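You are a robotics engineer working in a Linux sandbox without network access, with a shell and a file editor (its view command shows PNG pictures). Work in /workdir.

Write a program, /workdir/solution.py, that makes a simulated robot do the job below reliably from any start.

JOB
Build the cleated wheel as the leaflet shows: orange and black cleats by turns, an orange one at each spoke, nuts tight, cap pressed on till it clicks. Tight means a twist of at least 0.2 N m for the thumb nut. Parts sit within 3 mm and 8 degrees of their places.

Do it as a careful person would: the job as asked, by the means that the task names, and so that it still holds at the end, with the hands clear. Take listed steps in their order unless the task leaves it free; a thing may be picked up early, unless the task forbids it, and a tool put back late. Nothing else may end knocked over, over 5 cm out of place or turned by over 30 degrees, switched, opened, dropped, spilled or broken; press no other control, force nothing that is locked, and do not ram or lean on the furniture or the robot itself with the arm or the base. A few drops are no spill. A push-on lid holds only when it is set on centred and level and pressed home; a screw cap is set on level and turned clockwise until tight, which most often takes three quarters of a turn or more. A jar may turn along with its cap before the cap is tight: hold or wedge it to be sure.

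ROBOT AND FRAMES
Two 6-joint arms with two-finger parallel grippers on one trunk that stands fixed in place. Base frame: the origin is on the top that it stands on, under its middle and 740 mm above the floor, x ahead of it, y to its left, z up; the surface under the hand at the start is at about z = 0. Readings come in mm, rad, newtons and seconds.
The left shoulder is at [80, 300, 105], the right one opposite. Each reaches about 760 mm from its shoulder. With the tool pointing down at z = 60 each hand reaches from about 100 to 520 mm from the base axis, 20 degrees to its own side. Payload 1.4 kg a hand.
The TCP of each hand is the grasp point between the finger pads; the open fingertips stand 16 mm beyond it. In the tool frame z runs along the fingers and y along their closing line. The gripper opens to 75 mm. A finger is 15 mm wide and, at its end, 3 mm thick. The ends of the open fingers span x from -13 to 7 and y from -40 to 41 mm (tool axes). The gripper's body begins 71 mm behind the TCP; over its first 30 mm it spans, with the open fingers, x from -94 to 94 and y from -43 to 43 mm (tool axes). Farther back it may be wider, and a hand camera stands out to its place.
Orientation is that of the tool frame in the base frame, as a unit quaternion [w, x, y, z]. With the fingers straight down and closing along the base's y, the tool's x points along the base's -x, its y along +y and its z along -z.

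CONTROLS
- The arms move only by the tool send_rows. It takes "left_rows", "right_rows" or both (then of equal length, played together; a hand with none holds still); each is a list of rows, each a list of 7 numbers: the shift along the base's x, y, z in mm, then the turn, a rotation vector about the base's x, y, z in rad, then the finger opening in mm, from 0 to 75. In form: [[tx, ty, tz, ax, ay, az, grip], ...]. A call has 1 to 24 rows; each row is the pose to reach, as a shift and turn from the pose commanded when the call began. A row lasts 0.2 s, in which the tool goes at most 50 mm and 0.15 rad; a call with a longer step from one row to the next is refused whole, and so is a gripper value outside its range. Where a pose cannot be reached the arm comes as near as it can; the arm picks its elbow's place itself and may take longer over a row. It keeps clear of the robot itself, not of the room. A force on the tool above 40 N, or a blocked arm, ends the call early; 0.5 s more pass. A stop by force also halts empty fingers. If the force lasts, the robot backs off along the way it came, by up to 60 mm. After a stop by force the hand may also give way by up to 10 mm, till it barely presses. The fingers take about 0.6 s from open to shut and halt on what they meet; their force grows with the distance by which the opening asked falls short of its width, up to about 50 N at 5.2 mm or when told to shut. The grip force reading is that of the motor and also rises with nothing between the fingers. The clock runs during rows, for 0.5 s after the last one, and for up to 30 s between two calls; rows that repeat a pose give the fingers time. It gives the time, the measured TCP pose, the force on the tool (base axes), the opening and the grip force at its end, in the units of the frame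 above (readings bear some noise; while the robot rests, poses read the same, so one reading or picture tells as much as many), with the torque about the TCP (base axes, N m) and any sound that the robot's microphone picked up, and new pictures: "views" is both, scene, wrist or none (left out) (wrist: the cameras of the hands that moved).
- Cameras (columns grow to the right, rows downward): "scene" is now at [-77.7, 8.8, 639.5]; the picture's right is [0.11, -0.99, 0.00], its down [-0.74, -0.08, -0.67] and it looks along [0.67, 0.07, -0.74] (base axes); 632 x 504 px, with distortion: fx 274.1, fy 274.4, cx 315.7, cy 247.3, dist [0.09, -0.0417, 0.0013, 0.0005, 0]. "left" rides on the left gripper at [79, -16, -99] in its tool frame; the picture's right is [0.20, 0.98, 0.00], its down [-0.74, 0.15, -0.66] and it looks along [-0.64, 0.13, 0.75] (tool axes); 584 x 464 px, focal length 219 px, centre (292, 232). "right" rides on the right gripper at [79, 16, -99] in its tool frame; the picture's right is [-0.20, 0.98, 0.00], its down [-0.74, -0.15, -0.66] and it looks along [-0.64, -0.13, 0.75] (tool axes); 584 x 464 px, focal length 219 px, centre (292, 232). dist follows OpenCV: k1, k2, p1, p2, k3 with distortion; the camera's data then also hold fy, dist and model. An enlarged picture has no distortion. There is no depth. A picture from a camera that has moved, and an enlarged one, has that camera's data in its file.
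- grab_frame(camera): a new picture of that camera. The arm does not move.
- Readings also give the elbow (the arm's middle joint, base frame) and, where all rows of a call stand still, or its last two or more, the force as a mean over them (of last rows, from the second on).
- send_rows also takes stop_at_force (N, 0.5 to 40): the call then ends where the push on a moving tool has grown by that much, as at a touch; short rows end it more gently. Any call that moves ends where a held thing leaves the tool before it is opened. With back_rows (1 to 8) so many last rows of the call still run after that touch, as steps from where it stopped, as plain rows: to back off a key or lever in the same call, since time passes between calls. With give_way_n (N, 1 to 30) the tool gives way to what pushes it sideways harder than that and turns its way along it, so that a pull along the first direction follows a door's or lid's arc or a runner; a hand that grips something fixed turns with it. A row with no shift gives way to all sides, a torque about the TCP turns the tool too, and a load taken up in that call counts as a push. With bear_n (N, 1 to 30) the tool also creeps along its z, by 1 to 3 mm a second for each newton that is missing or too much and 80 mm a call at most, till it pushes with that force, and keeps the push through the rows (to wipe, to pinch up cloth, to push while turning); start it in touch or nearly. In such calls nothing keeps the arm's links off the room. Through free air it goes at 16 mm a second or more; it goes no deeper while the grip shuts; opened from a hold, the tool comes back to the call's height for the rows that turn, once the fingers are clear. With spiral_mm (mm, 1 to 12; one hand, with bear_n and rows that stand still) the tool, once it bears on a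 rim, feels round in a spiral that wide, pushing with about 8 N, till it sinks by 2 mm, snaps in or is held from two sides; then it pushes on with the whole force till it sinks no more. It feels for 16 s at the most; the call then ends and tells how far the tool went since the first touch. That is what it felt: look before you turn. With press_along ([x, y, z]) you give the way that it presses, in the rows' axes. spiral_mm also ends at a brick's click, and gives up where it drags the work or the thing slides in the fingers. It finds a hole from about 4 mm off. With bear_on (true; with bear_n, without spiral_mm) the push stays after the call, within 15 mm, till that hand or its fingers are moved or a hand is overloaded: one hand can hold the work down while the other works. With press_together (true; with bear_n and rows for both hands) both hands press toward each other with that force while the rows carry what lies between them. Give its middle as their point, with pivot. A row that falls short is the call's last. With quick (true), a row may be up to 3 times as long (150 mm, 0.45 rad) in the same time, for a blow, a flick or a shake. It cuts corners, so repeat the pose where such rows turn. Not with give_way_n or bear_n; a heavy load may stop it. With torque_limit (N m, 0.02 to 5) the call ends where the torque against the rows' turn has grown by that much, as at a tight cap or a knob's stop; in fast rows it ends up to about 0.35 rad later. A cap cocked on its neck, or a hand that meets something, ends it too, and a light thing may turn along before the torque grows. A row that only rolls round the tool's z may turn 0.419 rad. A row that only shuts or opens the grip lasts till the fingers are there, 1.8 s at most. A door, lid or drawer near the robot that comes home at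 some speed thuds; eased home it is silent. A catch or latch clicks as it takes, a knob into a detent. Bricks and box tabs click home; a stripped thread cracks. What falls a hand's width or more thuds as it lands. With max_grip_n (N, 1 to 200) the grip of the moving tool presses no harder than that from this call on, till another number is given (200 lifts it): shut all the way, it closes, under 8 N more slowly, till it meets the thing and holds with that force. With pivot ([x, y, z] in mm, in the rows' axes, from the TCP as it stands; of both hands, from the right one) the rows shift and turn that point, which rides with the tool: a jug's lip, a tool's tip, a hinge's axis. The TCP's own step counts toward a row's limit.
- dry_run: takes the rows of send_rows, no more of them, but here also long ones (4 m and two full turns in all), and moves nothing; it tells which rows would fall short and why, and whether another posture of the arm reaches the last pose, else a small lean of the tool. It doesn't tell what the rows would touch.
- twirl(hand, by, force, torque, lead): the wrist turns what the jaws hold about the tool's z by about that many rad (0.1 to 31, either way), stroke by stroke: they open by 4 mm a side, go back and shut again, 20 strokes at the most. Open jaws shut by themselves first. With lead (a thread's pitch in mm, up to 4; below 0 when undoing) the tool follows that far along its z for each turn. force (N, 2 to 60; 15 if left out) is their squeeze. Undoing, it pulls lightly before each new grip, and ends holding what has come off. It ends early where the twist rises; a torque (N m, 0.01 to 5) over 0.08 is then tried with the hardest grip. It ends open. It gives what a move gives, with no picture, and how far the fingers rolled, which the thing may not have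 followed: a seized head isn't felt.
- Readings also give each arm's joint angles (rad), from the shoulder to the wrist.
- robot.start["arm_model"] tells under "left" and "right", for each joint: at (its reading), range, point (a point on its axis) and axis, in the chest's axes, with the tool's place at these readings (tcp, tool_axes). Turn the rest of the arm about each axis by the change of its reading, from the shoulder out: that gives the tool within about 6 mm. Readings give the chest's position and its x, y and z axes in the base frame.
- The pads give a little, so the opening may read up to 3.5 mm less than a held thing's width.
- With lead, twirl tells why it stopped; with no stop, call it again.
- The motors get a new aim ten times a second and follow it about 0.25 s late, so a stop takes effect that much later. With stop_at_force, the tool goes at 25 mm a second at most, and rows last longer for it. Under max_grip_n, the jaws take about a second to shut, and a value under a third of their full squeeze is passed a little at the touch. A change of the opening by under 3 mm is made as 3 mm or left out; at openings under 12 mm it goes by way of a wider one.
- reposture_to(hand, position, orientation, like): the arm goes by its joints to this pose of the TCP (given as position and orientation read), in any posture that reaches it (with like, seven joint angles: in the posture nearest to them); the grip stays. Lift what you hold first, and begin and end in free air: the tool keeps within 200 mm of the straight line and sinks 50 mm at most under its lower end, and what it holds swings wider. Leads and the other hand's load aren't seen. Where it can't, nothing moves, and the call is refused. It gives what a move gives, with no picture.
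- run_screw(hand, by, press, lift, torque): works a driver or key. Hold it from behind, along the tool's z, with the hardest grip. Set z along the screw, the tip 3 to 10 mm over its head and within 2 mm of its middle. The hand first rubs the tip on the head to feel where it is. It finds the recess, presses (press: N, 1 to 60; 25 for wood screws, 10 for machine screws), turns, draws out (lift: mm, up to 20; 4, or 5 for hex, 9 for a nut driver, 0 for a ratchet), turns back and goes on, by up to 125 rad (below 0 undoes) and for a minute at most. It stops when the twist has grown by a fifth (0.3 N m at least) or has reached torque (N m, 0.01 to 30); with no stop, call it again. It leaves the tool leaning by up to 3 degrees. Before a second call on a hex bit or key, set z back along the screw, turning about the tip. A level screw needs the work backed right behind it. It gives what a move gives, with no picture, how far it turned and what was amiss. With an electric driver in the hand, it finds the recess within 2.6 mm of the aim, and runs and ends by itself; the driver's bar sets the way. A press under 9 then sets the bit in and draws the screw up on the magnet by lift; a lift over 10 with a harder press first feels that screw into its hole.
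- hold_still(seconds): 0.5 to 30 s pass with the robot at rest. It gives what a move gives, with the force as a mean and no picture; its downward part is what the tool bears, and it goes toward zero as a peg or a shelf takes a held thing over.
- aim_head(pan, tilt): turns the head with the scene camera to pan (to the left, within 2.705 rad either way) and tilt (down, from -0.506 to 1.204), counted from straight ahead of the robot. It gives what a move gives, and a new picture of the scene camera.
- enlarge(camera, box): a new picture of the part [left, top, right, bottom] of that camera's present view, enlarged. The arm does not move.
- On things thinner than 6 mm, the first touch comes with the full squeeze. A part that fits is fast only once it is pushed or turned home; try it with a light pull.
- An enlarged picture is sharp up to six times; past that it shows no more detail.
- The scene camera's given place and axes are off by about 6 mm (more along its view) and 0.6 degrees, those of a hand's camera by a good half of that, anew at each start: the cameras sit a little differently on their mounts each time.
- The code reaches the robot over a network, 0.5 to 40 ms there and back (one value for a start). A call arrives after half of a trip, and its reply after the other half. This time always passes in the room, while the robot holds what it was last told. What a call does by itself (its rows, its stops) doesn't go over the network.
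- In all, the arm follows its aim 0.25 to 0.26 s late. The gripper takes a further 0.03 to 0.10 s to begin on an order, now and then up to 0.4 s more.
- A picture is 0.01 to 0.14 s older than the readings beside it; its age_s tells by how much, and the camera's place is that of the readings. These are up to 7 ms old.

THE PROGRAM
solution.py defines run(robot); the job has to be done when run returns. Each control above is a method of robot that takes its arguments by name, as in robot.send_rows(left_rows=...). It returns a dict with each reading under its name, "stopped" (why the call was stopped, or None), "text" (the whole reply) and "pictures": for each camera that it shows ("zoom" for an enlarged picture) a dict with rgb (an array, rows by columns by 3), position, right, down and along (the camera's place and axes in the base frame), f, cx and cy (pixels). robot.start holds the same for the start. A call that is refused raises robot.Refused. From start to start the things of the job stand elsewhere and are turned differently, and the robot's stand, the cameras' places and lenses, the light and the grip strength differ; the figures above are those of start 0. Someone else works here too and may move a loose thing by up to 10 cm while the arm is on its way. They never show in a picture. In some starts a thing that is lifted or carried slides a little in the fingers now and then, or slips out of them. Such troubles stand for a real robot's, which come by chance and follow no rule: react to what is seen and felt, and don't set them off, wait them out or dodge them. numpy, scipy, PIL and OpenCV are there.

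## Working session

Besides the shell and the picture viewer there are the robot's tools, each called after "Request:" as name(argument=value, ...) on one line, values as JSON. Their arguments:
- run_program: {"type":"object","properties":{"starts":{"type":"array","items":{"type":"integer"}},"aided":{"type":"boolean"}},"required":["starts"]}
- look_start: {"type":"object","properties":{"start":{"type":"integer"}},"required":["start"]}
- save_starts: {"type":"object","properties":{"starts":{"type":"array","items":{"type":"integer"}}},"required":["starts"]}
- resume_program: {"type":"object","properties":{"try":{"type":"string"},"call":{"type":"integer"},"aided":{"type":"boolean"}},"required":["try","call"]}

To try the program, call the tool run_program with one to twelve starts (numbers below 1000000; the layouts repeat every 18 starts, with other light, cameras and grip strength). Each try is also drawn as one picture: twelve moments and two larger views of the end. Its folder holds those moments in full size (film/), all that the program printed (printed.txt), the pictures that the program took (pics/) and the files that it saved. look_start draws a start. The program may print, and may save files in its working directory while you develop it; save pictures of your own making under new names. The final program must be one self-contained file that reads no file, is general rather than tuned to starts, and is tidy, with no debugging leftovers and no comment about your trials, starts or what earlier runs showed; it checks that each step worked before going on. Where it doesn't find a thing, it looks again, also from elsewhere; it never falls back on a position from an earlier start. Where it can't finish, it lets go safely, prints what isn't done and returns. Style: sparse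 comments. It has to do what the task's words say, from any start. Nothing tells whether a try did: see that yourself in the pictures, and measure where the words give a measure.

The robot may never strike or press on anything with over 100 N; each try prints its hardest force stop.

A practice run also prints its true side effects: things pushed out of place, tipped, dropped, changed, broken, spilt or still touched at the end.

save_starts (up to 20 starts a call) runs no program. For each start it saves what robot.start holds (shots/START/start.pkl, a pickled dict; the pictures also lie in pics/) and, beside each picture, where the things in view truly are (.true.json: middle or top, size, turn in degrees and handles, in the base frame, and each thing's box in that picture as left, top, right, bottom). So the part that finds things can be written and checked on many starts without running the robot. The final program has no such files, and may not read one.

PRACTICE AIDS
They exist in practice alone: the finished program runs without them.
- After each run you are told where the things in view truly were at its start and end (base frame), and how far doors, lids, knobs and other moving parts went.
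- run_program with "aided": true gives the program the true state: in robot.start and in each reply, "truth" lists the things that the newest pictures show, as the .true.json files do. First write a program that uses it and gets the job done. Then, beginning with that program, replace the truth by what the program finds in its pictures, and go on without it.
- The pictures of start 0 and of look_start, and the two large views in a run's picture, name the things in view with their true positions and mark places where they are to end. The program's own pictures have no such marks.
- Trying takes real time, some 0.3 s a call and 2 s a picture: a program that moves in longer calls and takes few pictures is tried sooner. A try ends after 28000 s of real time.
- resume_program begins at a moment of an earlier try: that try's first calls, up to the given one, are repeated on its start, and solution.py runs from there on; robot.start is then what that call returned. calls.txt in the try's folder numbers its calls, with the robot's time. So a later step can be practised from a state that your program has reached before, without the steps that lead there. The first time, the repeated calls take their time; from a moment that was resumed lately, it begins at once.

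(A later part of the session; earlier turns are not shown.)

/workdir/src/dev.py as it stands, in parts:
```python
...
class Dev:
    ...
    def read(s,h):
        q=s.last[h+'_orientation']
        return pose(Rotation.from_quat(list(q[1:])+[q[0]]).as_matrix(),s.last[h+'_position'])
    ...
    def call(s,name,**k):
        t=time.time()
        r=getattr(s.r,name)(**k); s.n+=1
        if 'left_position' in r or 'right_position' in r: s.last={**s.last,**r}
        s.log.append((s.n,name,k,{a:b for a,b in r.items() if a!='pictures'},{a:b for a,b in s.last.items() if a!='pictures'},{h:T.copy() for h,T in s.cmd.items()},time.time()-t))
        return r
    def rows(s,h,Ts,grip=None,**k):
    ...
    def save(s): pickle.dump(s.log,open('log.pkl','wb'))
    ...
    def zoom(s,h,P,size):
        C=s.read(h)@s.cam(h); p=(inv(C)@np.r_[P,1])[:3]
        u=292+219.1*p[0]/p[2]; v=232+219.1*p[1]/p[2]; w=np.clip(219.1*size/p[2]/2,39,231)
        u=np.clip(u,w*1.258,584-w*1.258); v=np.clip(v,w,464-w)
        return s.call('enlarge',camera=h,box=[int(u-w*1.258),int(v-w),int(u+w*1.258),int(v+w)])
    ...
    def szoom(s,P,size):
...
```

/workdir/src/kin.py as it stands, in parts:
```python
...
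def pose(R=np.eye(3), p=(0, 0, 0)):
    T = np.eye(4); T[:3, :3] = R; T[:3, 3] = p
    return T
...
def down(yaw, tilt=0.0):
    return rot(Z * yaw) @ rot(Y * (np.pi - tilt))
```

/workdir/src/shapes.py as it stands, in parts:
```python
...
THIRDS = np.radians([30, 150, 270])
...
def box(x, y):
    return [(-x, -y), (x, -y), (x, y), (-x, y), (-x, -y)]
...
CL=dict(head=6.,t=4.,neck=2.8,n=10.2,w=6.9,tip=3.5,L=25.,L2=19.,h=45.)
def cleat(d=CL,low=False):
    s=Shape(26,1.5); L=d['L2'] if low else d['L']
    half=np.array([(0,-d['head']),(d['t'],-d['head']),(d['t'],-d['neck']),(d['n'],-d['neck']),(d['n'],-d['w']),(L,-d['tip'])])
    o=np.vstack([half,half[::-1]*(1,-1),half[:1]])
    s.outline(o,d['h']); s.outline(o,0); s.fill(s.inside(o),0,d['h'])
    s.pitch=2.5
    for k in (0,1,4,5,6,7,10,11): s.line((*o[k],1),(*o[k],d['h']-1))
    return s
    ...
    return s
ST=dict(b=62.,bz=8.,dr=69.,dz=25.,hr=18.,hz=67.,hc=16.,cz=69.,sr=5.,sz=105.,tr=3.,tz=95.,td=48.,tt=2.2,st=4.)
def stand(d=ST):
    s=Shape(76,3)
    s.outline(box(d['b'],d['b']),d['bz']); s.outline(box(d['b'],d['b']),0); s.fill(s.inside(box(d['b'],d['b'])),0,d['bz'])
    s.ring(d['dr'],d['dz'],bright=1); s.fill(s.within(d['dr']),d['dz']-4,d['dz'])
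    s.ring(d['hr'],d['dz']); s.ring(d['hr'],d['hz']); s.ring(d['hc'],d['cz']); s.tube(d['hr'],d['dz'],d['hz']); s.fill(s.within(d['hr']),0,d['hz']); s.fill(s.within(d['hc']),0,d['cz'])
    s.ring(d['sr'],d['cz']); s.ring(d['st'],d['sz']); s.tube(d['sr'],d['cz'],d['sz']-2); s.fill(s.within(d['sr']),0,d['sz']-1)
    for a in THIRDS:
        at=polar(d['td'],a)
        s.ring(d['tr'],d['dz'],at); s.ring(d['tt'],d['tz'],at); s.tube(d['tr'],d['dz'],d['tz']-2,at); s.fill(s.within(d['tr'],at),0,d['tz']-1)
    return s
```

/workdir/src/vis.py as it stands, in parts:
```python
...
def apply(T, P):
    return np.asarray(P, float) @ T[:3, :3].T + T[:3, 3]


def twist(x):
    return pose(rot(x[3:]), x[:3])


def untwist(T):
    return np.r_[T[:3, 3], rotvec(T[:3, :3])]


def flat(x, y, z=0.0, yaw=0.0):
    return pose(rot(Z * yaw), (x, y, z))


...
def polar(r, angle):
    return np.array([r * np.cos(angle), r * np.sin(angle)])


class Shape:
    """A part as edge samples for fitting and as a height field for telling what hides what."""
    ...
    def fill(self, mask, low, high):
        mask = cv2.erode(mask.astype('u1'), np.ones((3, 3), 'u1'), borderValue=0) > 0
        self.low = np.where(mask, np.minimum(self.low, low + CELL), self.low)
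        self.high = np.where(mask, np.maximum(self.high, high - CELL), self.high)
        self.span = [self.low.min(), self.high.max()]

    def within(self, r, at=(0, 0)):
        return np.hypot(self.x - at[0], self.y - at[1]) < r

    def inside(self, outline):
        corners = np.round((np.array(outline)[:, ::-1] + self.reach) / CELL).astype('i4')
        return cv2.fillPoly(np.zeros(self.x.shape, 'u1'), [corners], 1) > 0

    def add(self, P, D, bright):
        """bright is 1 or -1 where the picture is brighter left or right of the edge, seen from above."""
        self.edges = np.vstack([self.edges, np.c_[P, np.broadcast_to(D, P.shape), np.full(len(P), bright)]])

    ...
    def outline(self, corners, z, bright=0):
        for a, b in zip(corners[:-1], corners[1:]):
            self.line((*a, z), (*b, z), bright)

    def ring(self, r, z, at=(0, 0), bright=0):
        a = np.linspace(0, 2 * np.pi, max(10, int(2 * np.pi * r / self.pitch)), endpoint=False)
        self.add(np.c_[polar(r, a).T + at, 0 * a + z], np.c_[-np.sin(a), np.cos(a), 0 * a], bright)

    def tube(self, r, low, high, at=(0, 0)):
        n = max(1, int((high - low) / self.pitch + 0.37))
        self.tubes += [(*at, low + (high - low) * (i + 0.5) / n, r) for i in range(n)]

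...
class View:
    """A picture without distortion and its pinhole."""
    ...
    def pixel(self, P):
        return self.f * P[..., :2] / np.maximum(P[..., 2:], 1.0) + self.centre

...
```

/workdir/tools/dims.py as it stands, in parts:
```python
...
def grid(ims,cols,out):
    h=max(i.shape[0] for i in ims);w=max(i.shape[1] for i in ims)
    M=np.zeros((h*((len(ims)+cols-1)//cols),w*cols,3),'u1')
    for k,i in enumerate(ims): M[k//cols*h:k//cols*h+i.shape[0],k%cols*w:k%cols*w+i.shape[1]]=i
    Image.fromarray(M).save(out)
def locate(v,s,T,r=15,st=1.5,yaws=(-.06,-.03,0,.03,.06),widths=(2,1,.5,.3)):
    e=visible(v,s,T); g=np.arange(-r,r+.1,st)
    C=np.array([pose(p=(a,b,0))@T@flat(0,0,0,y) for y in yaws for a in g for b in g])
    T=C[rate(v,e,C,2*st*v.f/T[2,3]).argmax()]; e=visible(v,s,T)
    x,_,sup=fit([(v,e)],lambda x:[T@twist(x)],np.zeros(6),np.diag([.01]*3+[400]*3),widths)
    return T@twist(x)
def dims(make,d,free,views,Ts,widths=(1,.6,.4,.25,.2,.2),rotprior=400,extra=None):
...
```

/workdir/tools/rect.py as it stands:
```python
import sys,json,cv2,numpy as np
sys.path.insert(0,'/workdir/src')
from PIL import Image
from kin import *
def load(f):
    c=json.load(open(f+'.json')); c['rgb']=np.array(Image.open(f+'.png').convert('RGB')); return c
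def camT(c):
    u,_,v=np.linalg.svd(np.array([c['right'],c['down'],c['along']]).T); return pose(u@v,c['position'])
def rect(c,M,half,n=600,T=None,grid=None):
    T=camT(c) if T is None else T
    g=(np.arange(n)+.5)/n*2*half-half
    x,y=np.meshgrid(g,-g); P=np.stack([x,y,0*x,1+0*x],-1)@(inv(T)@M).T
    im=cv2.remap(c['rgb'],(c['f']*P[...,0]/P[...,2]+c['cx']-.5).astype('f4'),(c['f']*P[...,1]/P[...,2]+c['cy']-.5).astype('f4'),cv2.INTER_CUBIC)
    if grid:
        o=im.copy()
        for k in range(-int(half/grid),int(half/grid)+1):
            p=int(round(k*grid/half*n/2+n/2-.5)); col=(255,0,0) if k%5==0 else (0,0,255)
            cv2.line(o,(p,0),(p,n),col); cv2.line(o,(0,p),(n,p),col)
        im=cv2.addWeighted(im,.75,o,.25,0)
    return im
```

View /workdir/tmp/a.png

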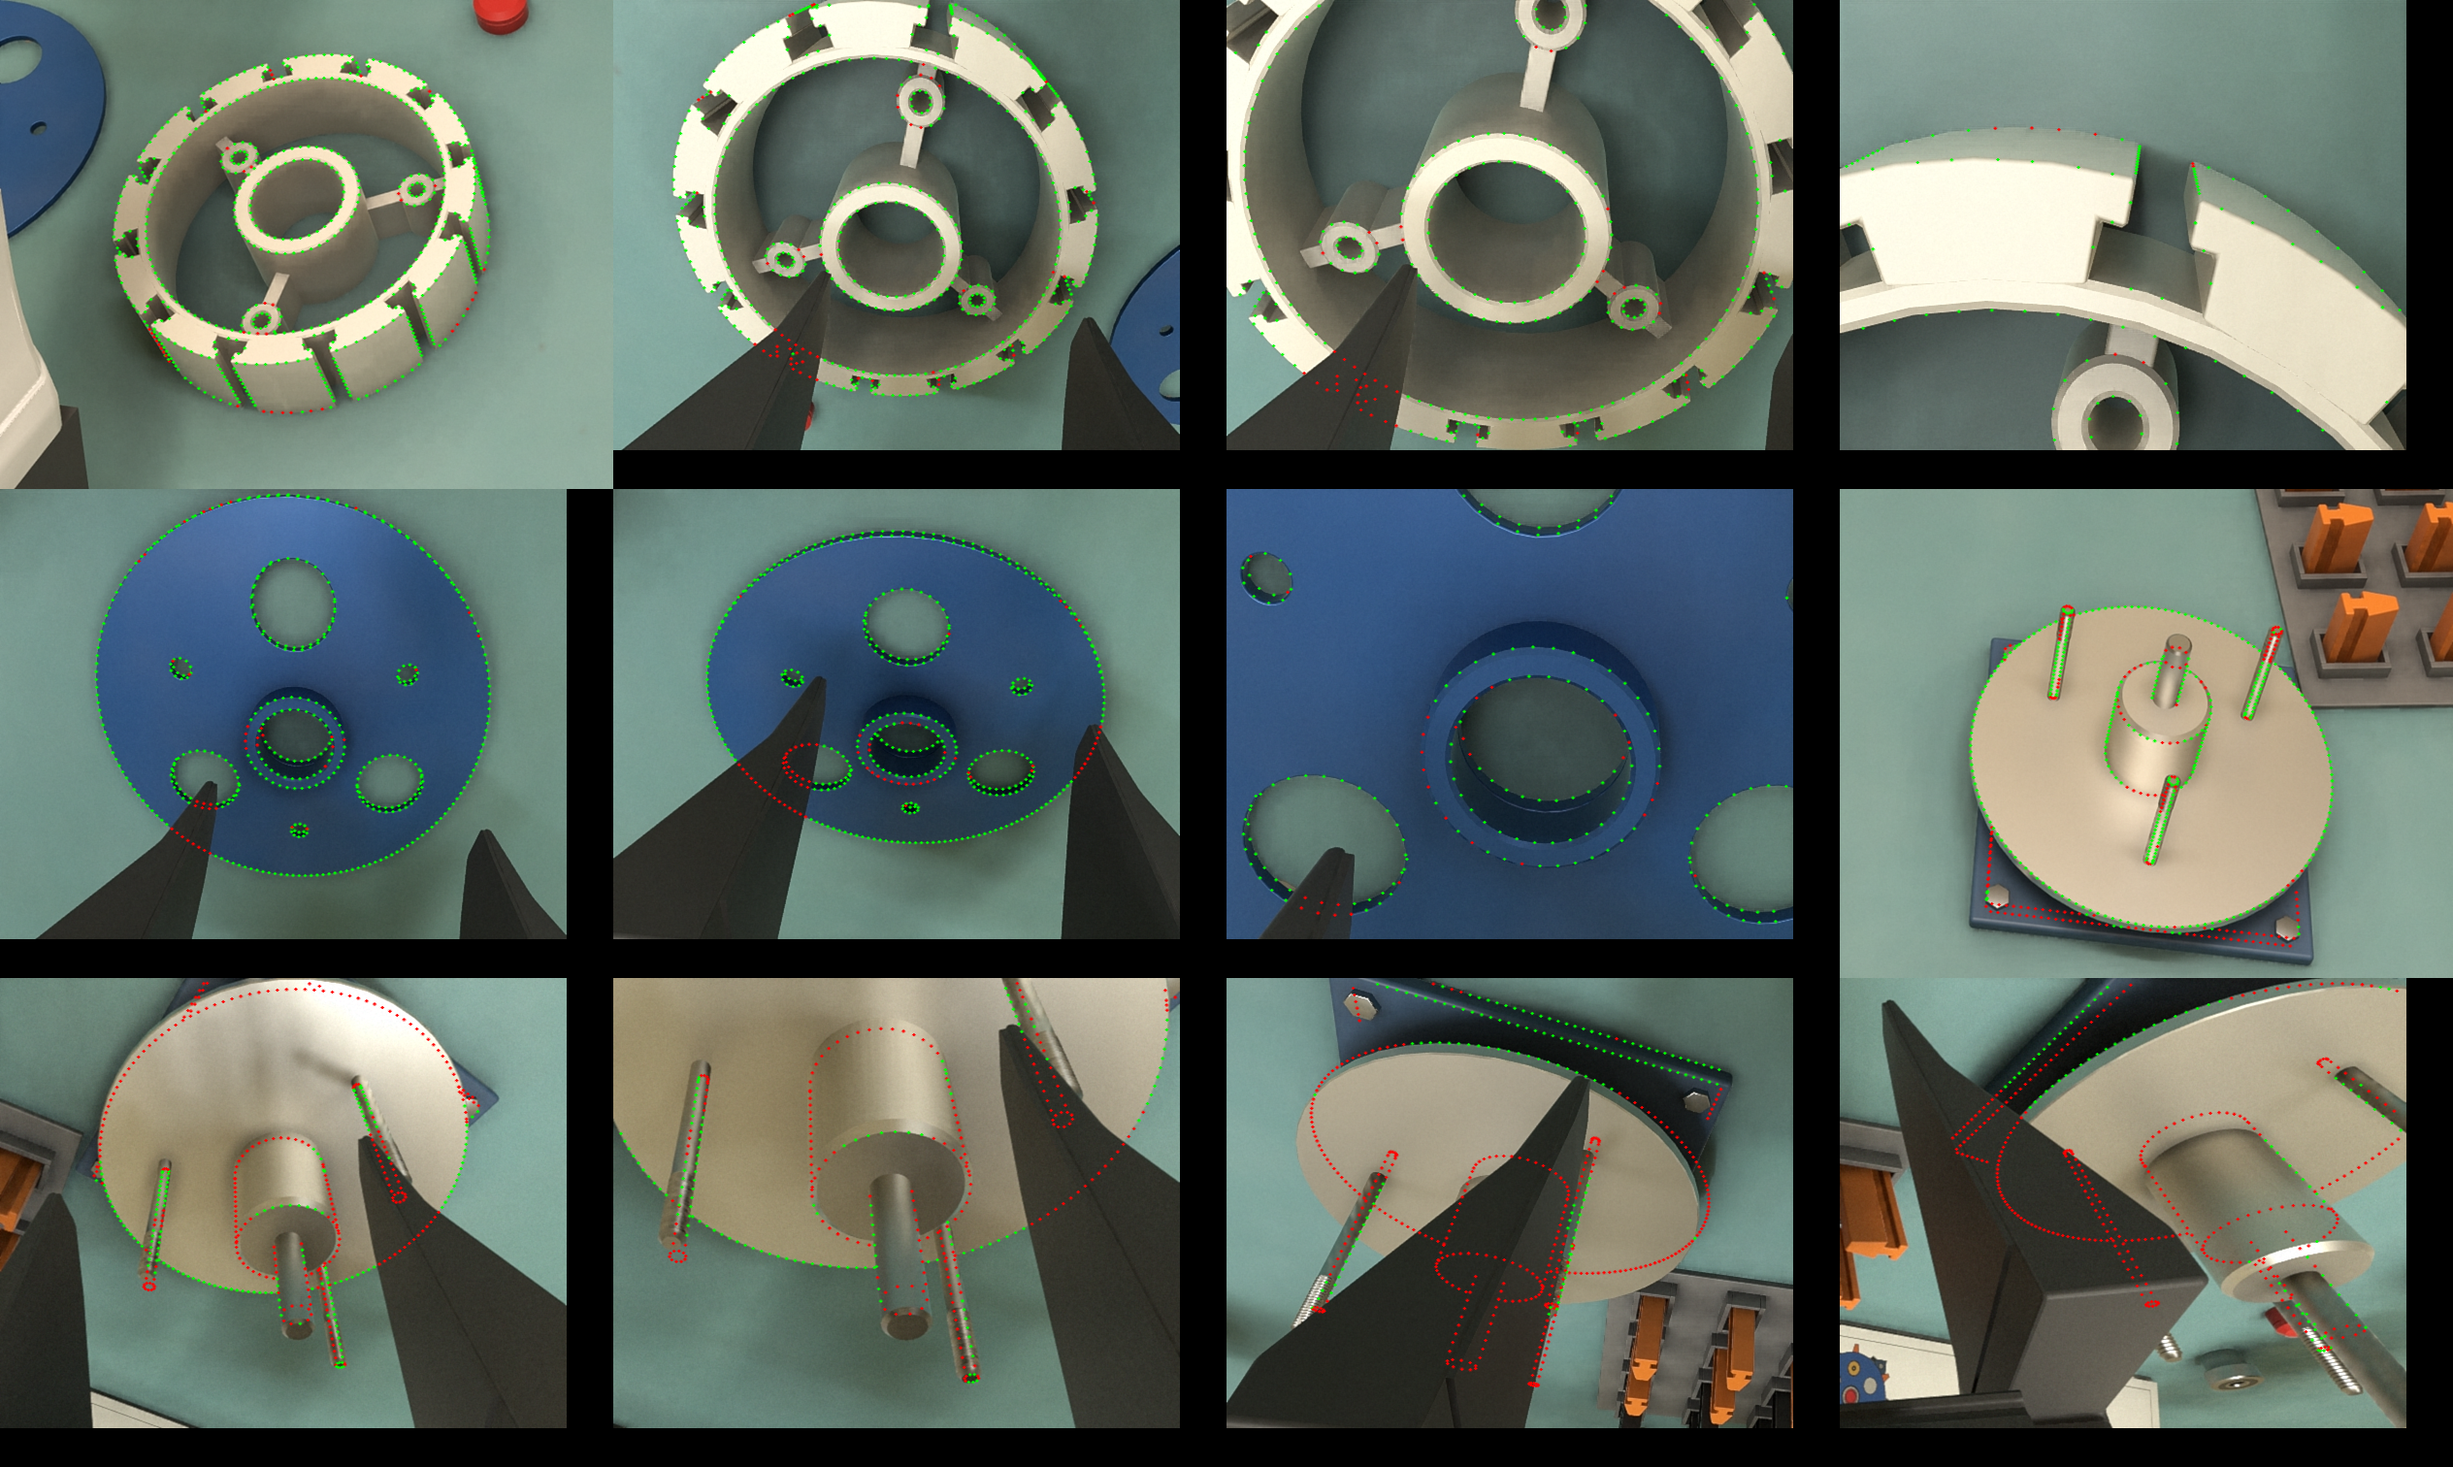

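```bash
cd /workdir; cat > tmp/d2.py <<'EOF'
import sys; sys.path.insert(0,'tools')
from dims import *
from scipy.optimize import least_squares
P='runs/005_start0/pics/'
V=lambda *a:[View(load(P+f'{k:03d}_zoom')) for k in a]
vs=V(1,39,26)+[View(load('runs/004_start0/pics/025_zoom'))]
k=2528/2482
def px(x,y): x*=k;y*=k; return (x%632,y%504)
# (view, name, pixel)
obs=[(0,'f1',px(2079,703)),(0,'f0',px(2275,724)),(0,'f2',px(2175,870)),(0,'t1',px(2092,616)),(0,'t0',px(2303,637)),(0,'t2',px(2198,789)),(0,'s',px(2205,651)),(0,'b2',px(2021,907)),(0,'b3',px(2315,940)),(0,'c2',px(1994,929)),(0,'c3',px(2341,968)),(0,'c1',px(2015,647)),
(1,'f0',px(167,1179)),(1,'t0',px(151,1291)),(1,'f2',px(362,1092)),(1,'t1',px(345,1381)),(1,'s',px(302,1346)),(1,'c2',px(505,1111)),
(2,'f2',px(1394,1191)),(2,'f0',px(1610,1166)),(2,'b2',px(1378,1018)),(2,'b1',px(1716,1115)),(2,'c1',px(1753,1091))]
def pt(n,p):
    dz,tz,sz,bb,b=p
    if n=='s': return (0,0,sz)
    i=int(n[1])
    if n[0] in 'ft': return (*polar(48,THIRDS[i]),dz if n[0]=='f' else tz)
    sg=np.array([(1,1),(-1,1),(-1,-1),(1,-1)][i])
    return (*(sg*bb),12) if n[0]=='b' else (*(sg*b),8)
W=flat(282,-68,0,-np.pi/2)
def res(x):
    return np.r_[np.concatenate([vs[i].pixel(apply(inv(vs[i].given)@W@twist(x[5+6*i:11+6*i]),pt(n,x[:5])))-uv for i,n,uv in obs]),x[5:]*np.tile([.05,.05,.3,30,30,30],3)]
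r=least_squares(res,np.r_[30,95,110,60,70,np.zeros(18)]); print(r.x,np.abs(r.fun).max())
d=dict(ST); dz=r.x[0]; d.update(dz=dz,tz=r.x[1],sz=r.x[2],b=r.x[4],dr=76,hr=19,hc=17,hz=dz+42,cz=dz+44,sr=6,st=4.8)
Ts=[inv(vs[i].given)@W@twist(r.x[5+6*i:11+6*i]) for i in range(3)]
vs=vs[:3]+V(40)+vs[3:]; Ts+=[Ts[1],locate(vs[4],stand(d),inv(vs[4].given)@vs[1].given@Ts[1])]
d,Ts,ims=dims(stand,d,[k for k in d if k not in ['td','tr']],vs,Ts,widths=(1.5,1.5,1,1,.6,.4,.25,.2,.2))
for v,T in zip(vs,Ts): x=untwist(inv(W)@v.given@T); print(x[:3],np.degrees(x[3:]))
grid(ims,3,'tmp/a.png')
EOF
time python3 tmp/d2.py
```

```text
[ 44.61 107.1  126.3   56.29  67.3    3.54  -4.57   2.85   0.02  -0.    -0.01   9.8  -14.41   1.1   -0.03   0.02   0.03 -11.18  -8.95 -13.03  -0.15   0.59  -0.02] 31.165848807953722
{'b': '69.81±0.06', 'bz': '1.72±0.08', 'dr': '75.63±0.04', 'dz': '34.98±0.12', 'hr': '18.97±0.02', 'hz': '78.38±0.14', 'hc': '16.94±0.03', 'cz': '80.42±0.14', 'sr': '4.90±0.03', 'sz': '120.44±0.17', 'tz': '101.38±0.15', 'tt': '1.85±0.04', 'st': '3.91±0.06'}
[ 4.24  0.4  -1.05] [ 0.58  0.27 -0.51]
[ 10.98 -12.39   5.79] [-1.37 -0.36  0.86]
[-21.7   -3.01  -2.14] [-4.42 36.96  0.04]
[ 11.03 -12.34   5.76] [-1.39 -0.41  0.89]
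[ 10.1  -14.45   5.23] [-1.38 -0.08  0.64]
real	0m15.651s
user	0m14.933s
sys	0m0.771s
```

View /workdir/tmp/a.png

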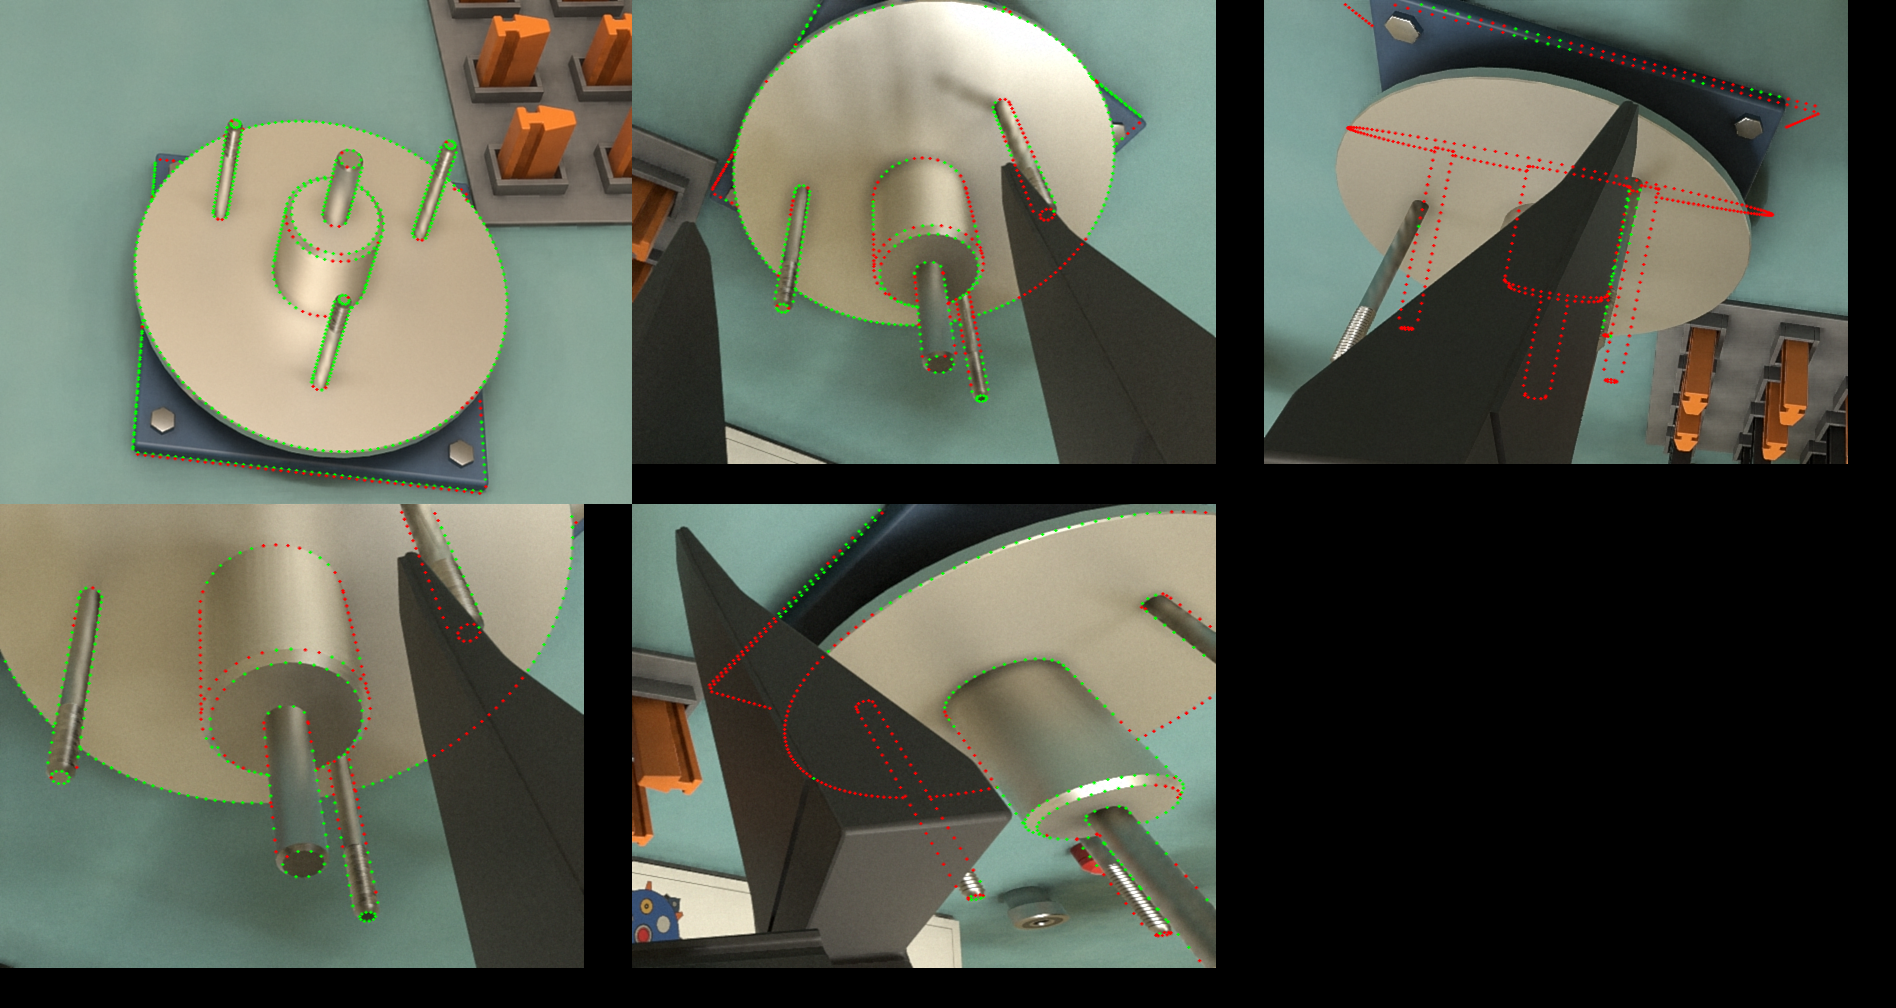

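```bash
cd /workdir; python3 - <<'EOF'
s=open('src/shapes.py').read()
s=s.replace("ST=dict(b=62.,bz=8.,dr=69.,dz=25.,hr=18.,hz=67.,hc=16.,cz=69.,sr=5.,sz=105.,tr=3.,tz=95.,td=48.,tt=2.2,st=4.)","ST=dict(b=70.,bz=8.,dr=75.6,dz=34.,hr=19.,hz=77.4,hc=17.,cz=79.4,sr=5.,sz=119.4,tr=3.,tz=100.4,td=48.,tt=1.85,st=4.,bo=59.,br=5.5,bh=12.,uz=30.,ur=75.8)")
s=s.replace("s.outline(box(d['b'],d['b']),0);","s.outline(box(d['b'],d['b']),1);")
s=s.replace("    s.ring(d['hr'],d['dz']); s.ring","""    s.ring(d['ur'],d['uz'])
    for c in box(d['bo'],d['bo'])[:4]: s.outline(polar(d['br'],np.radians(np.arange(30,391,60))).T+c,d['bh'],1)
    s.ring(d['hr'],d['dz']); s.ring""")
s+='''
NU=dict(r=12.6,top=25.,tr=12.,hr=3.6,kz=13.,br=8.)
def nut(d=NU):
    s=Shape(14,1.5)
    s.ring(d['tr'],d['top']); s.ring(d['hr'],d['top']); s.ring(d['r'],d['kz']); s.tube(d['r'],d['kz'],d['top']-1); s.ring(d['br'],1); s.tube(d['br'],1,d['kz'])
    s.fill(s.within(d['r']),d['kz'],d['top']-.5); s.fill(s.within(d['br']),1,d['kz']+1)
    return s
BE=dict(r=18.,top=22.,tr=17.,o=14.,i=8.,hr=5.3,kz=12.,br=14.)
def bearing(d=BE):
    s=Shape(19,2)
    s.ring(d['r'],d['top']-1); s.ring(d['o'],d['top'],bright=-1); s.ring(d['i'],d['top'],bright=1); s.ring(d['hr'],d['top']-1,bright=-1)
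    s.ring(d['r'],d['kz']); s.tube(d['r'],d['kz'],d['top']-1); s.ring(d['br'],1); s.tube(d['br'],1,d['kz'])
    s.fill(s.within(d['r'])&~s.within(6),d['kz'],d['top']-.8); s.fill(s.within(d['br']),1,d['kz']+1)
    return s
CA=dict(r=13.,top=16.,tr=10.5,sz=13.5)
def cap(d=CA):
    s=Shape(16,1.5)
    s.ring(d['tr'],d['top']); s.ring(d['r'],d['sz']); s.ring(d['r'],1); s.tube(d['r'],1,d['sz'])
    s.fill(s.within(d['r']),1,d['sz']); s.fill(s.within(d['tr']),1,d['top'])
    return s
RA=dict(px=50.,py=50.,ox=16.5,oy=10.5,ix=14.,iy=8.,z=12.,cx=0.,bx=100.,by=75.)
def rack(d=RA):
    s=Shape(103,4)
    s.outline(box(d['bx'],d['by']),4)
    for i in range(4):
        for j in range(3):
            c=((i-1.5)*d['px']+d['cx'],(j-1)*d['py'])
            o,n=np.add(box(d['ox'],d['oy']),c),np.add(box(d['ix'],d['iy']),c)
            s.outline(o,d['z'],1); s.outline(n,d['z'],-1); s.outline(o,4); s.fill(s.inside(o)&~s.inside(n),4,d['z'])
    return s
'''
open('src/shapes.py','w').write(s)
EOF
cat > tmp/d3.py <<'EOF'
import sys; sys.path.insert(0,'tools')
from dims import *
P='runs/005_start0/pics/'
V=lambda *a:[View(load(P+f'{k:03d}_zoom')) for k in a]
V4=lambda *a:[View(load(f'runs/004_start0/pics/{k:03d}_zoom')) for k in a]
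out=[]
def rep(vs,Ts,W):
    for v,T in zip(vs,Ts): x=untwist(inv(W)@v.given@T); print('  ',x[:3],np.degrees(x[3:]))
W=flat(282,-68,0,-np.pi/2)
vs=V(1,39,40,26)+V4(25)
E=lambda *x:twist(np.r_[x[:3],np.radians(x[3:])])
Ts=[inv(v.given)@W@e for v,e in zip(vs,[E(4.2,.4,0,.58,.27,-.5),E(11,-12.4,6.8,-1.37,-.36,.86),E(11,-12.4,6.8,-1.37,-.36,.86),E(8,-5,2,0,0,0),E(10.1,-14.45,6.2,-1.38,-.08,.64)])]
Ts[3]=locate(vs[3],stand(),Ts[3],widths=(3,3,2,2,1,.5))
d,Ts,ims=dims(stand,ST,[k for k in ST if k not in ['td','tr']],vs,Ts,widths=(1,1,1,.6,.6,.4,.25,.2,.2)); rep(vs,Ts,W); out+=[ims[0],ims[3]]
W=flat(414.4,-238.2,0,np.radians(-82)); vs=V(3,32)+V4(19)
Ts=[locate(v,rack(),inv(v.given)@W@pose(p=(0,0,5)),r=21,widths=(3,2,2,1,.5)) for v in vs]
vs+=V(30,31); Ts+=[Ts[1]]*2
d,Ts,ims=dims(rack,RA,[k for k in RA if k not in ['px']],vs,Ts); rep(vs,Ts,W); out+=[ims[1]]
fix=vs[1].given@Ts[1]@inv(W)
lowc=lambda d:cleat(d,True)
vs=V(30,31,35)+V4(27,17)
a=np.radians(-82)
Ws=[flat(361,-220,4,a)@pose(p=(-12.5,0,0)),flat(368,-270,4,a)@pose(p=(-9.5,0,0))]; Ws+=[Ws[0],Ws[0],flat(460,-207,4,a)@pose(p=(-12.5,0,0))]
mk=[cleat,lowc,cleat,cleat,cleat]
Ts=[locate(v,m(CL),inv(v.given)@fix@w,r=9,st=.6,widths=(1,.6,.4)) for v,m,w in zip(vs,mk,Ws)]
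d,Ts,ims=dims(mk,CL,[k for k in CL if k not in ['h']],vs,Ts,widths=(.8,.5,.4,.3,.2,.2)); out+=ims[:3]
for v,T,w in zip(vs,Ts,Ws): rep([v],[T],fix@w)
for make,d,fixed,vs,Ws in ((nut,NU,['r'],V(6,34)+V4(29),[flat(261,-339),fix@flat(261,-339),fix@flat(397,-387)]),(bearing,BE,['r'],V(5,22)+V4(6,14),[flat(470,240)]*4),(cap,CA,['r'],V(4,23)+V4(7),[flat(390,200)]*3)):
    Ts=[locate(v,make(d),inv(v.given)@w,r=20,st=.7,yaws=[0],widths=(1,)) for v,w in zip(vs,Ws)]
    d,Ts,ims=dims(make,d,[k for k in d if k not in fixed],vs,Ts,widths=(1.5,1.5,1,1,.6,.4,.25,.2,.2),rotprior=4000)
    for v,T,w in zip(vs,Ts,Ws): rep([v],[T],w)
    out+=ims[-2:]
grid([cv2.resize(i,None,fx=.75,fy=.75,interpolation=cv2.INTER_AREA) for i in out],4,'tmp/a.png')
EOF
time python3 tmp/d3.py
```

```text
{'b': '69.54±0.05', 'bz': '8.88±0.09', 'dr': '75.69±0.04', 'dz': '35.01±0.09', 'hr': '18.98±0.02', 'hz': '78.49±0.12', 'hc': '16.95±0.03', 'cz': '80.53±0.11', 'sr': '4.91±0.03', 'sz': '120.55±0.15', 'tz': '101.53±0.12', 'tt': '1.87±0.04', 'st': '3.93±0.06', 'bo': '59.07±0.06', 'br': '5.29±0.06', 'bh': '11.22±0.13', 'uz': '29.99±0.11', 'ur': '75.72±0.05'}
   [ 4.1   0.09 -0.92] [ 0.46  0.35 -0.52]
   [ 11.04 -12.34   5.6 ] [-1.37 -0.42  0.92]
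   [ 11.01 -12.3    5.61] [-1.38 -0.4   0.9 ]
   [18.77 -4.19  7.48] [-0.58 -2.48  1.32]
   [  8.99 -14.14   4.84] [-1.33  0.12  0.61]
{'py': '49.98±0.05', 'ox': '15.88±0.02', 'oy': '10.91±0.03', 'ix': '13.52±0.02', 'iy': '7.97±0.03', 'z': '12.72±0.05', 'cx': '0.11±0.06', 'bx': '99.55±0.06', 'by': '74.80±0.07'}
   [-1.21  5.11  0.75] [ 0.57  0.15 -0.85]
   [-1.5  -6.23  5.29] [-1.45  0.13  0.5 ]
   [ 0.4  -7.49  4.71] [-1.25 -0.21  0.43]
   [-1.46 -6.24  5.52] [-1.32  0.09  0.46]
   [-1.5  -6.18  5.36] [-1.22  0.14  0.51]
{'head': '5.87±0.05', 't': '3.81±0.04', 'neck': '2.76±0.05', 'n': '10.14±0.06', 'w': '7.09±0.06', 'tip': '3.52±0.05', 'L': '25.73±0.10', 'L2': '19.16±0.15'}
   [-1.02  3.5  -9.11] [-1.48 -0.95 -0.34]
   [ 1.06  2.97 -7.91] [-1.41  0.51  0.28]
   [-8.44 14.91 -8.23] [ 0.93  0.78 -1.02]
   [-1.66 13.21 -9.2 ] [ 1.91  0.05 -0.55]
   [ 0.43  2.89 -8.25] [-2.51 -0.84 -0.23]
{'top': '23.49±0.13', 'tr': '12.35±0.05', 'hr': '3.10±0.05', 'kz': '14.93±0.14', 'br': '7.64±0.06'}
   [-9.5  17.58 24.98] [-0.89 -1.48 -0.  ]
   [-2.3   0.85  2.73] [ 0.18 -0.39 -0.  ]
   [-6.75  4.09  4.88] [-0.5  -0.62  0.  ]
{'top': '22.48±0.11', 'tr': '17.00±1.83', 'o': '13.39±0.03', 'i': '8.01±0.03', 'hr': '5.31±0.04', 'kz': '13.05±0.13', 'br': '14.03±0.07'}
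   [11.28  1.43  0.31] [ 0.09 -0.12  0.  ]
   [ 3.47 -0.9  -0.73] [-1.4  -0.64  0.01]
   [ 7.18 -2.29  4.57] [-1.73 -0.9   0.01]
   [5.21 1.94 1.14] [-1.06 -0.63  0.01]
{'top': '16.07±0.15', 'tr': '10.21±0.04', 'sz': '12.31±0.13'}
   [17.1   3.36 -7.17] [ 0.25 -0.6  -0.  ]
   [ 5.79 -3.62 -0.29] [-1.61 -0.74 -0.01]
   [ 9.04 -4.29  4.81] [-1.64 -1.09 -0.  ]
real	0m36.570s
user	0m35.472s
sys	0m1.264s
```

View /workdir/tmp/a.png

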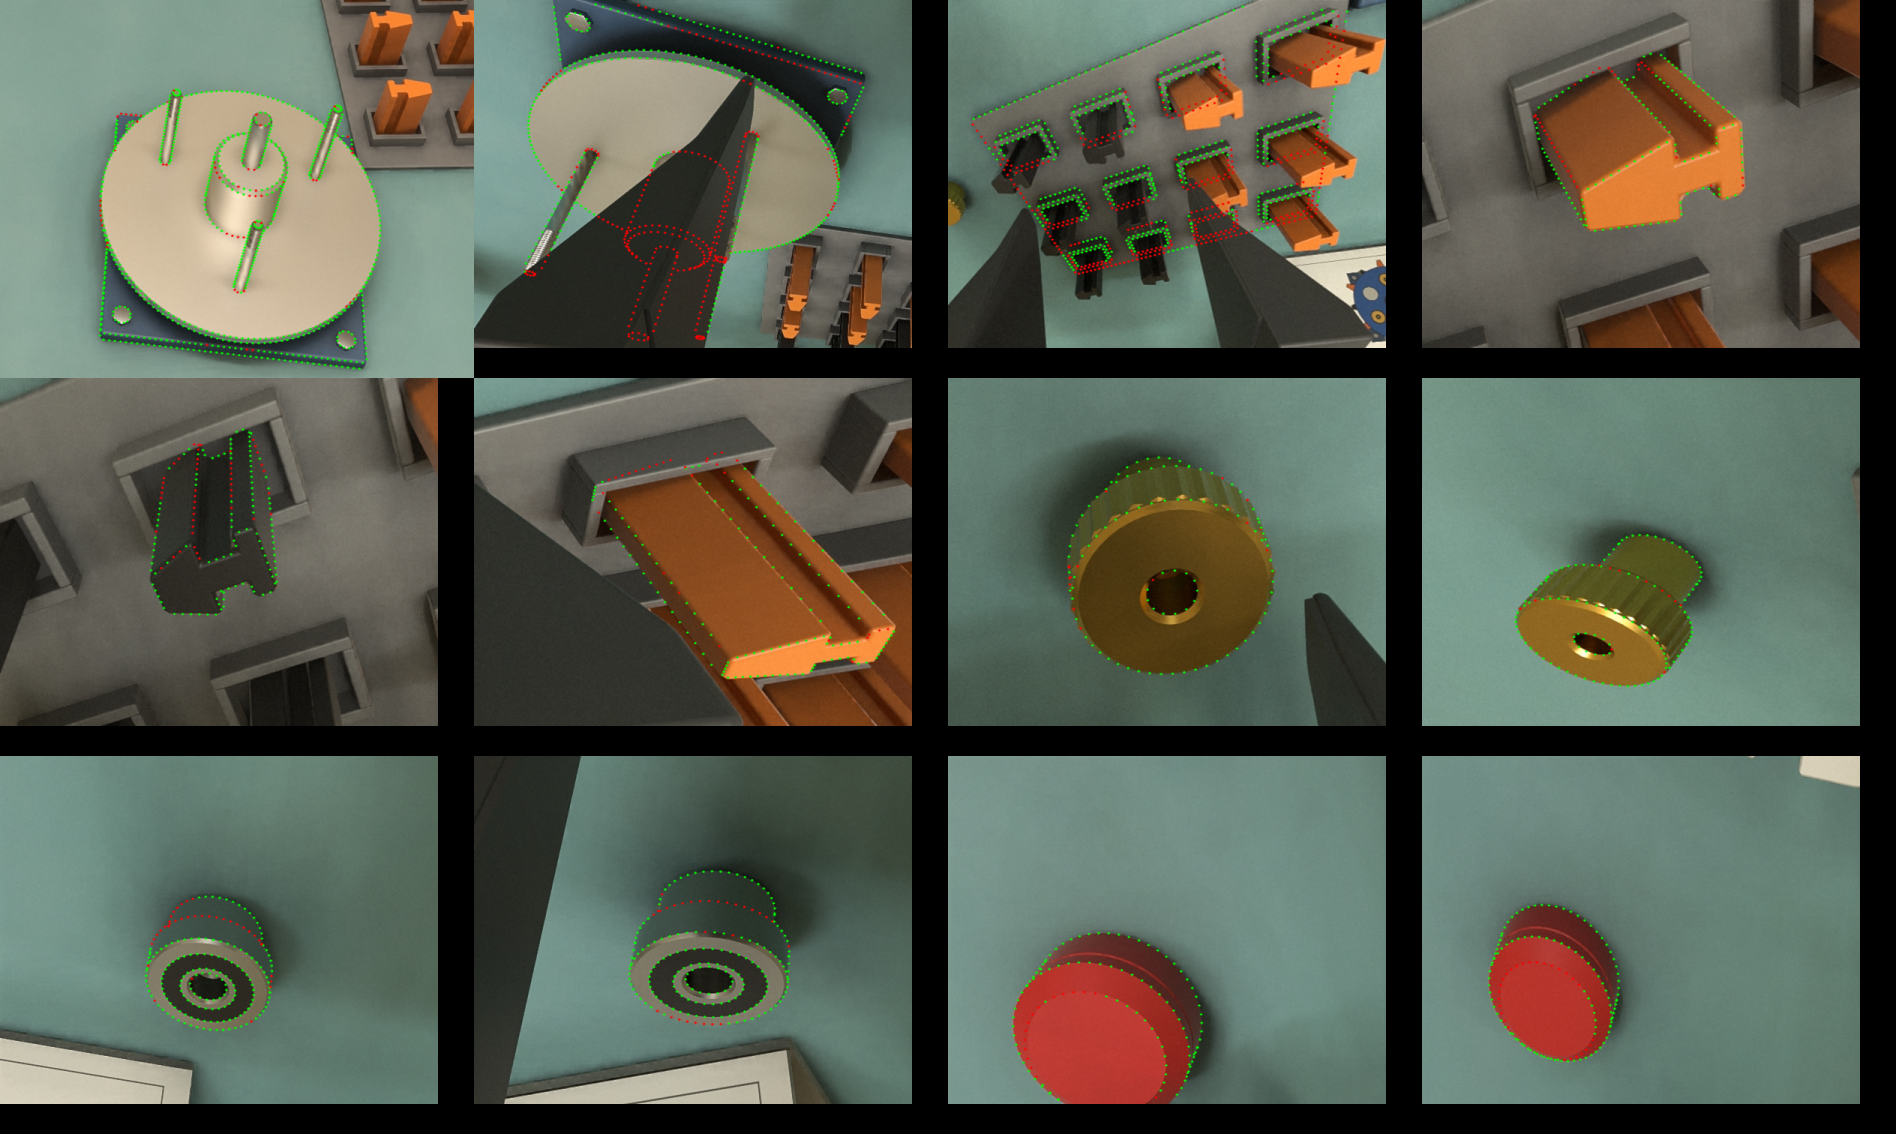

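```bash
cd /workdir; cat > solution.py <<'EOF'
import sys,os; sys.path.insert(0,'/workdir/src')
def run(robot):
    from dev import Dev,np,pose,down,ik,fk,rot,rotvec,time,X,Y,Z,LOW,HIGH
    D=Dev(robot)
    D.go('left',pose(down(0,0.1),(330,300,150)))
    D.go('left',pose(down(-1.57,0.5),(130,190,230)))
    D.go('right',pose(down(0.5,0.1),(300,-250,160)))
    D.go('right',pose(down(1.57,0.0),(130,-110,150)))
    for g in (75,45,14,0):
        D.go('right',D.cmd['right'],grip=g,hold=4)
        D.call('enlarge',camera='right',box=[160,170,424,380])
        D.call('enlarge',camera='right',box=[243,180,341,258] if g<20 else [212,170,372,297])
    D.go('left',pose(down(-1.57,0.0),(130,90,150)))
    for yaw in (1.57,0.8,0,-0.4,2.4):
        D.go('right',pose(down(yaw,0.0),(135,-100,60)),grip=30,hold=4)
        D.zoom('left',(135,-100,85),150)
    D.go('left',pose(down(-1,0.1),(200,150,160)))
    D.go('right',pose(down(1,0.1),(200,-150,160)),grip=75)
    rng=np.random.default_rng(0)
    for h,P in (('left',(252,250,30)),('right',(286,-68,40))):
        print(h,D.n)
        k=0
        while k<14:
            R=rot(rng.normal(size=3)*.08)@down(rng.uniform(-2,2.5),rng.uniform(0,.45))
            T=pose(R,P+R@(rng.uniform(-10,50),0,-rng.uniform(90,190)))
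            q=ik(h,T)
            if q is None or (q<LOW+.08).any() or (q>HIGH-.08).any() or T[2,3]<(100 if h=='left' else 160): continue
            k+=1
            q0=ik(h,D.cmd[h]); n=int(np.abs(q-q0).sum()/.11)+1
            D.rows(h,[fk(h,q0+(q-q0)*i/n) for i in range(1,n+1)]+[T])
            D.zoom(h,P,190)
            if k in (3,9):
                for dq in (1,1,1,1,1,-1,-1,-1,-1,-1,-1,-1,1,1,1,1,1):
                    q=q+dq*.012*np.array([1,1,-1,-1,1,1]); D.rows(h,[fk(h,q)]*2); D.zoom(h,P,190)
        if h=='left': D.go('left',pose(down(0,0.2),(330,300,160)))
    D.szoom((280,-70,50),100)
    D.save()
EOF
```

```text
(no output)
```

Request:
run_program(starts=[0,18,36])

```text
start 0: the program ran to its end; ended at 210 s after 230 calls; force stops 0; side effects: none; picture: runs/006_start0/film.png
truly, at the start (base frame, mm): wheel drum middle [252.0, 250.0, 23.0], turned -95.0 degrees; tall cleat middle [355.0, -171.0, 27.0], turned -82.0 degrees; low cleat middle [368.0, -270.0, 27.0], turned -82.0 degrees; tall cleat middle [361.0, -220.0, 27.0], turned -82.0 degrees; low cleat middle [374.0, -319.0, 27.0], turned -82.0 degrees; tall cleat middle [404.0, -164.0, 27.0], turned -82.0 degrees; low cleat middle [417.0, -263.0, 27.0], turned -82.0 degrees; tall cleat middle [411.0, -213.0, 27.0], turned -82.0 degrees; low cleat middle [424.0, -313.0, 27.0], turned -82.0 degrees; tall cleat middle [454.0, -157.0, 27.0], turned -82.0 degrees; low cleat middle [467.0, -256.0, 27.0], turned -82.0 degrees; tall cleat middle [460.0, -207.0, 27.0], turned -82.0 degrees; low cleat middle [474.0, -306.0, 27.0], turned -82.0 degrees; clamp plate middle [292.0, 446.0, 8.0], turned -114.0 degrees; flanged bearing middle [470.0, 240.0, 11.0], turned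 -83.0 degrees; thumb nut middle [261.0, -339.0, 13.0], turned -65.0 degrees
truly, at the end (base frame, mm): wheel drum middle [252.0, 250.0, 23.0], turned -95.0 degrees; tall cleat middle [355.0, -171.0, 27.0], turned -82.0 degrees; low cleat middle [368.0, -270.0, 27.0], turned -82.0 degrees; tall cleat middle [361.0, -220.0, 27.0], turned -82.0 degrees; low cleat middle [374.0, -319.0, 27.0], turned -82.0 degrees; tall cleat middle [404.0, -164.0, 27.0], turned -82.0 degrees; clamp plate middle [292.0, 446.0, 8.0], turned -114.0 degrees; flanged bearing middle [470.0, 240.0, 11.0], turned -83.0 degrees; thumb nut middle [261.0, -339.0, 13.0], turned -65.0 degrees; thumb nut middle [297.0, -429.0, 13.0], turned -59.0 degrees; hub cap middle [391.0, 199.0, 8.0], turned -119.0 degrees; cleat holder middle [414.0, -238.0, 7.0], turned -82.0 degrees; leaflet middle [620.0, 24.0, 133.0], turned -91.0 degrees
left 30
right 132

start 18: the program ran to its end; ended at 227 s after 230 calls; force stops 0; side effects: none; picture: runs/006_start18/film.png
truly, at the start (base frame, mm): wheel drum middle [252.0, 250.0, 23.0], turned -95.0 degrees; tall cleat middle [355.0, -171.0, 27.0], turned -82.0 degrees; low cleat middle [368.0, -270.0, 27.0], turned -82.0 degrees; tall cleat middle [361.0, -220.0, 27.0], turned -82.0 degrees; low cleat middle [374.0, -319.0, 27.0], turned -82.0 degrees; tall cleat middle [404.0, -164.0, 27.0], turned -82.0 degrees; low cleat middle [417.0, -263.0, 27.0], turned -82.0 degrees; tall cleat middle [411.0, -213.0, 27.0], turned -82.0 degrees; low cleat middle [424.0, -313.0, 27.0], turned -82.0 degrees; tall cleat middle [454.0, -157.0, 27.0], turned -82.0 degrees; low cleat middle [467.0, -256.0, 27.0], turned -82.0 degrees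; tall cleat middle [460.0, -207.0, 27.0], turned -82.0 degrees; low cleat middle [474.0, -306.0, 27.0], turned -82.0 degrees; clamp plate middle [292.0, 446.0, 8.0], turned -114.0 degrees; flanged bearing middle [470.0, 240.0, 11.0], turned -83.0 degrees; thumb nut middle [261.0, -339.0, 13.0], turned -65.0 degrees
truly, at the end (base frame, mm): wheel drum middle [252.0, 250.0, 23.0], turned -95.0 degrees; tall cleat middle [355.0, -171.0, 27.0], turned -82.0 degrees; low cleat middle [368.0, -270.0, 27.0], turned -82.0 degrees; tall cleat middle [361.0, -220.0, 27.0], turned -82.0 degrees; low cleat middle [374.0, -319.0, 27.0], turned -82.0 degrees; low cleat middle [417.0, -263.0, 27.0], turned -82.0 degrees; tall cleat middle [411.0, -213.0, 27.0], turned -82.0 degrees; low cleat middle [424.0, -313.0, 27.0], turned -82.0 degrees; low cleat middle [467.0, -256.0, 27.0], turned -82.0 degrees; tall cleat middle [460.0, -207.0, 27.0], turned -82.0 degrees; low cleat middle [474.0, -306.0, 27.0], turned -82.0 degrees; clamp plate middle [292.0, 446.0, 8.0], turned -114.0 degrees; flanged bearing middle [470.0, 240.0, 11.0], turned -83.0 degrees; thumb nut middle [261.0, -339.0, 13.0], turned -65.0 degrees; thumb nut middle [297.0, -429.0, 13.0], turned -59.0 degrees; thumb nut middle [397.0, -387.0, 13.0], turned -102.0 degrees
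left 30
right 132

start 36: the program ran to its end; ended at 208 s after 230 calls; force stops 0; side effects: none; picture: runs/006_start36/film.png
truly, at the start (base frame, mm): wheel drum middle [252.0, 250.0, 23.0], turned -95.0 degrees; tall cleat middle [355.0, -171.0, 27.0], turned -82.0 degrees; low cleat middle [368.0, -270.0, 27.0], turned -82.0 degrees; tall cleat middle [361.0, -220.0, 27.0], turned -82.0 degrees; low cleat middle [374.0, -319.0, 27.0], turned -82.0 degrees; tall cleat middle [404.0, -164.0, 27.0], turned -82.0 degrees; low cleat middle [417.0, -263.0, 27.0], turned -82.0 degrees; tall cleat middle [411.0, -213.0, 27.0], turned -82.0 degrees; low cleat middle [424.0, -313.0, 27.0], turned -82.0 degrees; tall cleat middle [454.0, -157.0, 27.0], turned -82.0 degrees; low cleat middle [467.0, -256.0, 27.0], turned -82.0 degrees; tall cleat middle [460.0, -207.0, 27.0], turned -82.0 degrees; low cleat middle [474.0, -306.0, 27.0], turned -82.0 degrees; clamp plate middle [292.0, 446.0, 8.0], turned -114.0 degrees; flanged bearing middle [470.0, 240.0, 11.0], turned -83.0 degrees; thumb nut middle [261.0, -339.0, 13.0], turned -65.0 degrees
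truly, at the end (base frame, mm): wheel drum middle [252.0, 250.0, 23.0], turned -95.0 degrees; tall cleat middle [355.0, -171.0, 27.0], turned -82.0 degrees; low cleat middle [368.0, -270.0, 27.0], turned -82.0 degrees; tall cleat middle [361.0, -220.0, 27.0], turned -82.0 degrees; tall cleat middle [411.0, -213.0, 27.0], turned -82.0 degrees; clamp plate middle [292.0, 446.0, 8.0], turned -114.0 degrees; flanged bearing middle [470.0, 240.0, 11.0], turned -83.0 degrees; thumb nut middle [261.0, -339.0, 13.0], turned -65.0 degrees; thumb nut middle [297.0, -429.0, 13.0], turned -59.0 degrees; hub cap middle [391.0, 199.0, 8.0], turned -119.0 degrees; cleat holder middle [414.0, -238.0, 7.0], turned -82.0 degrees; leaflet middle [620.0, 24.0, 133.0], turned -91.0 degrees
left 30
right 132
```

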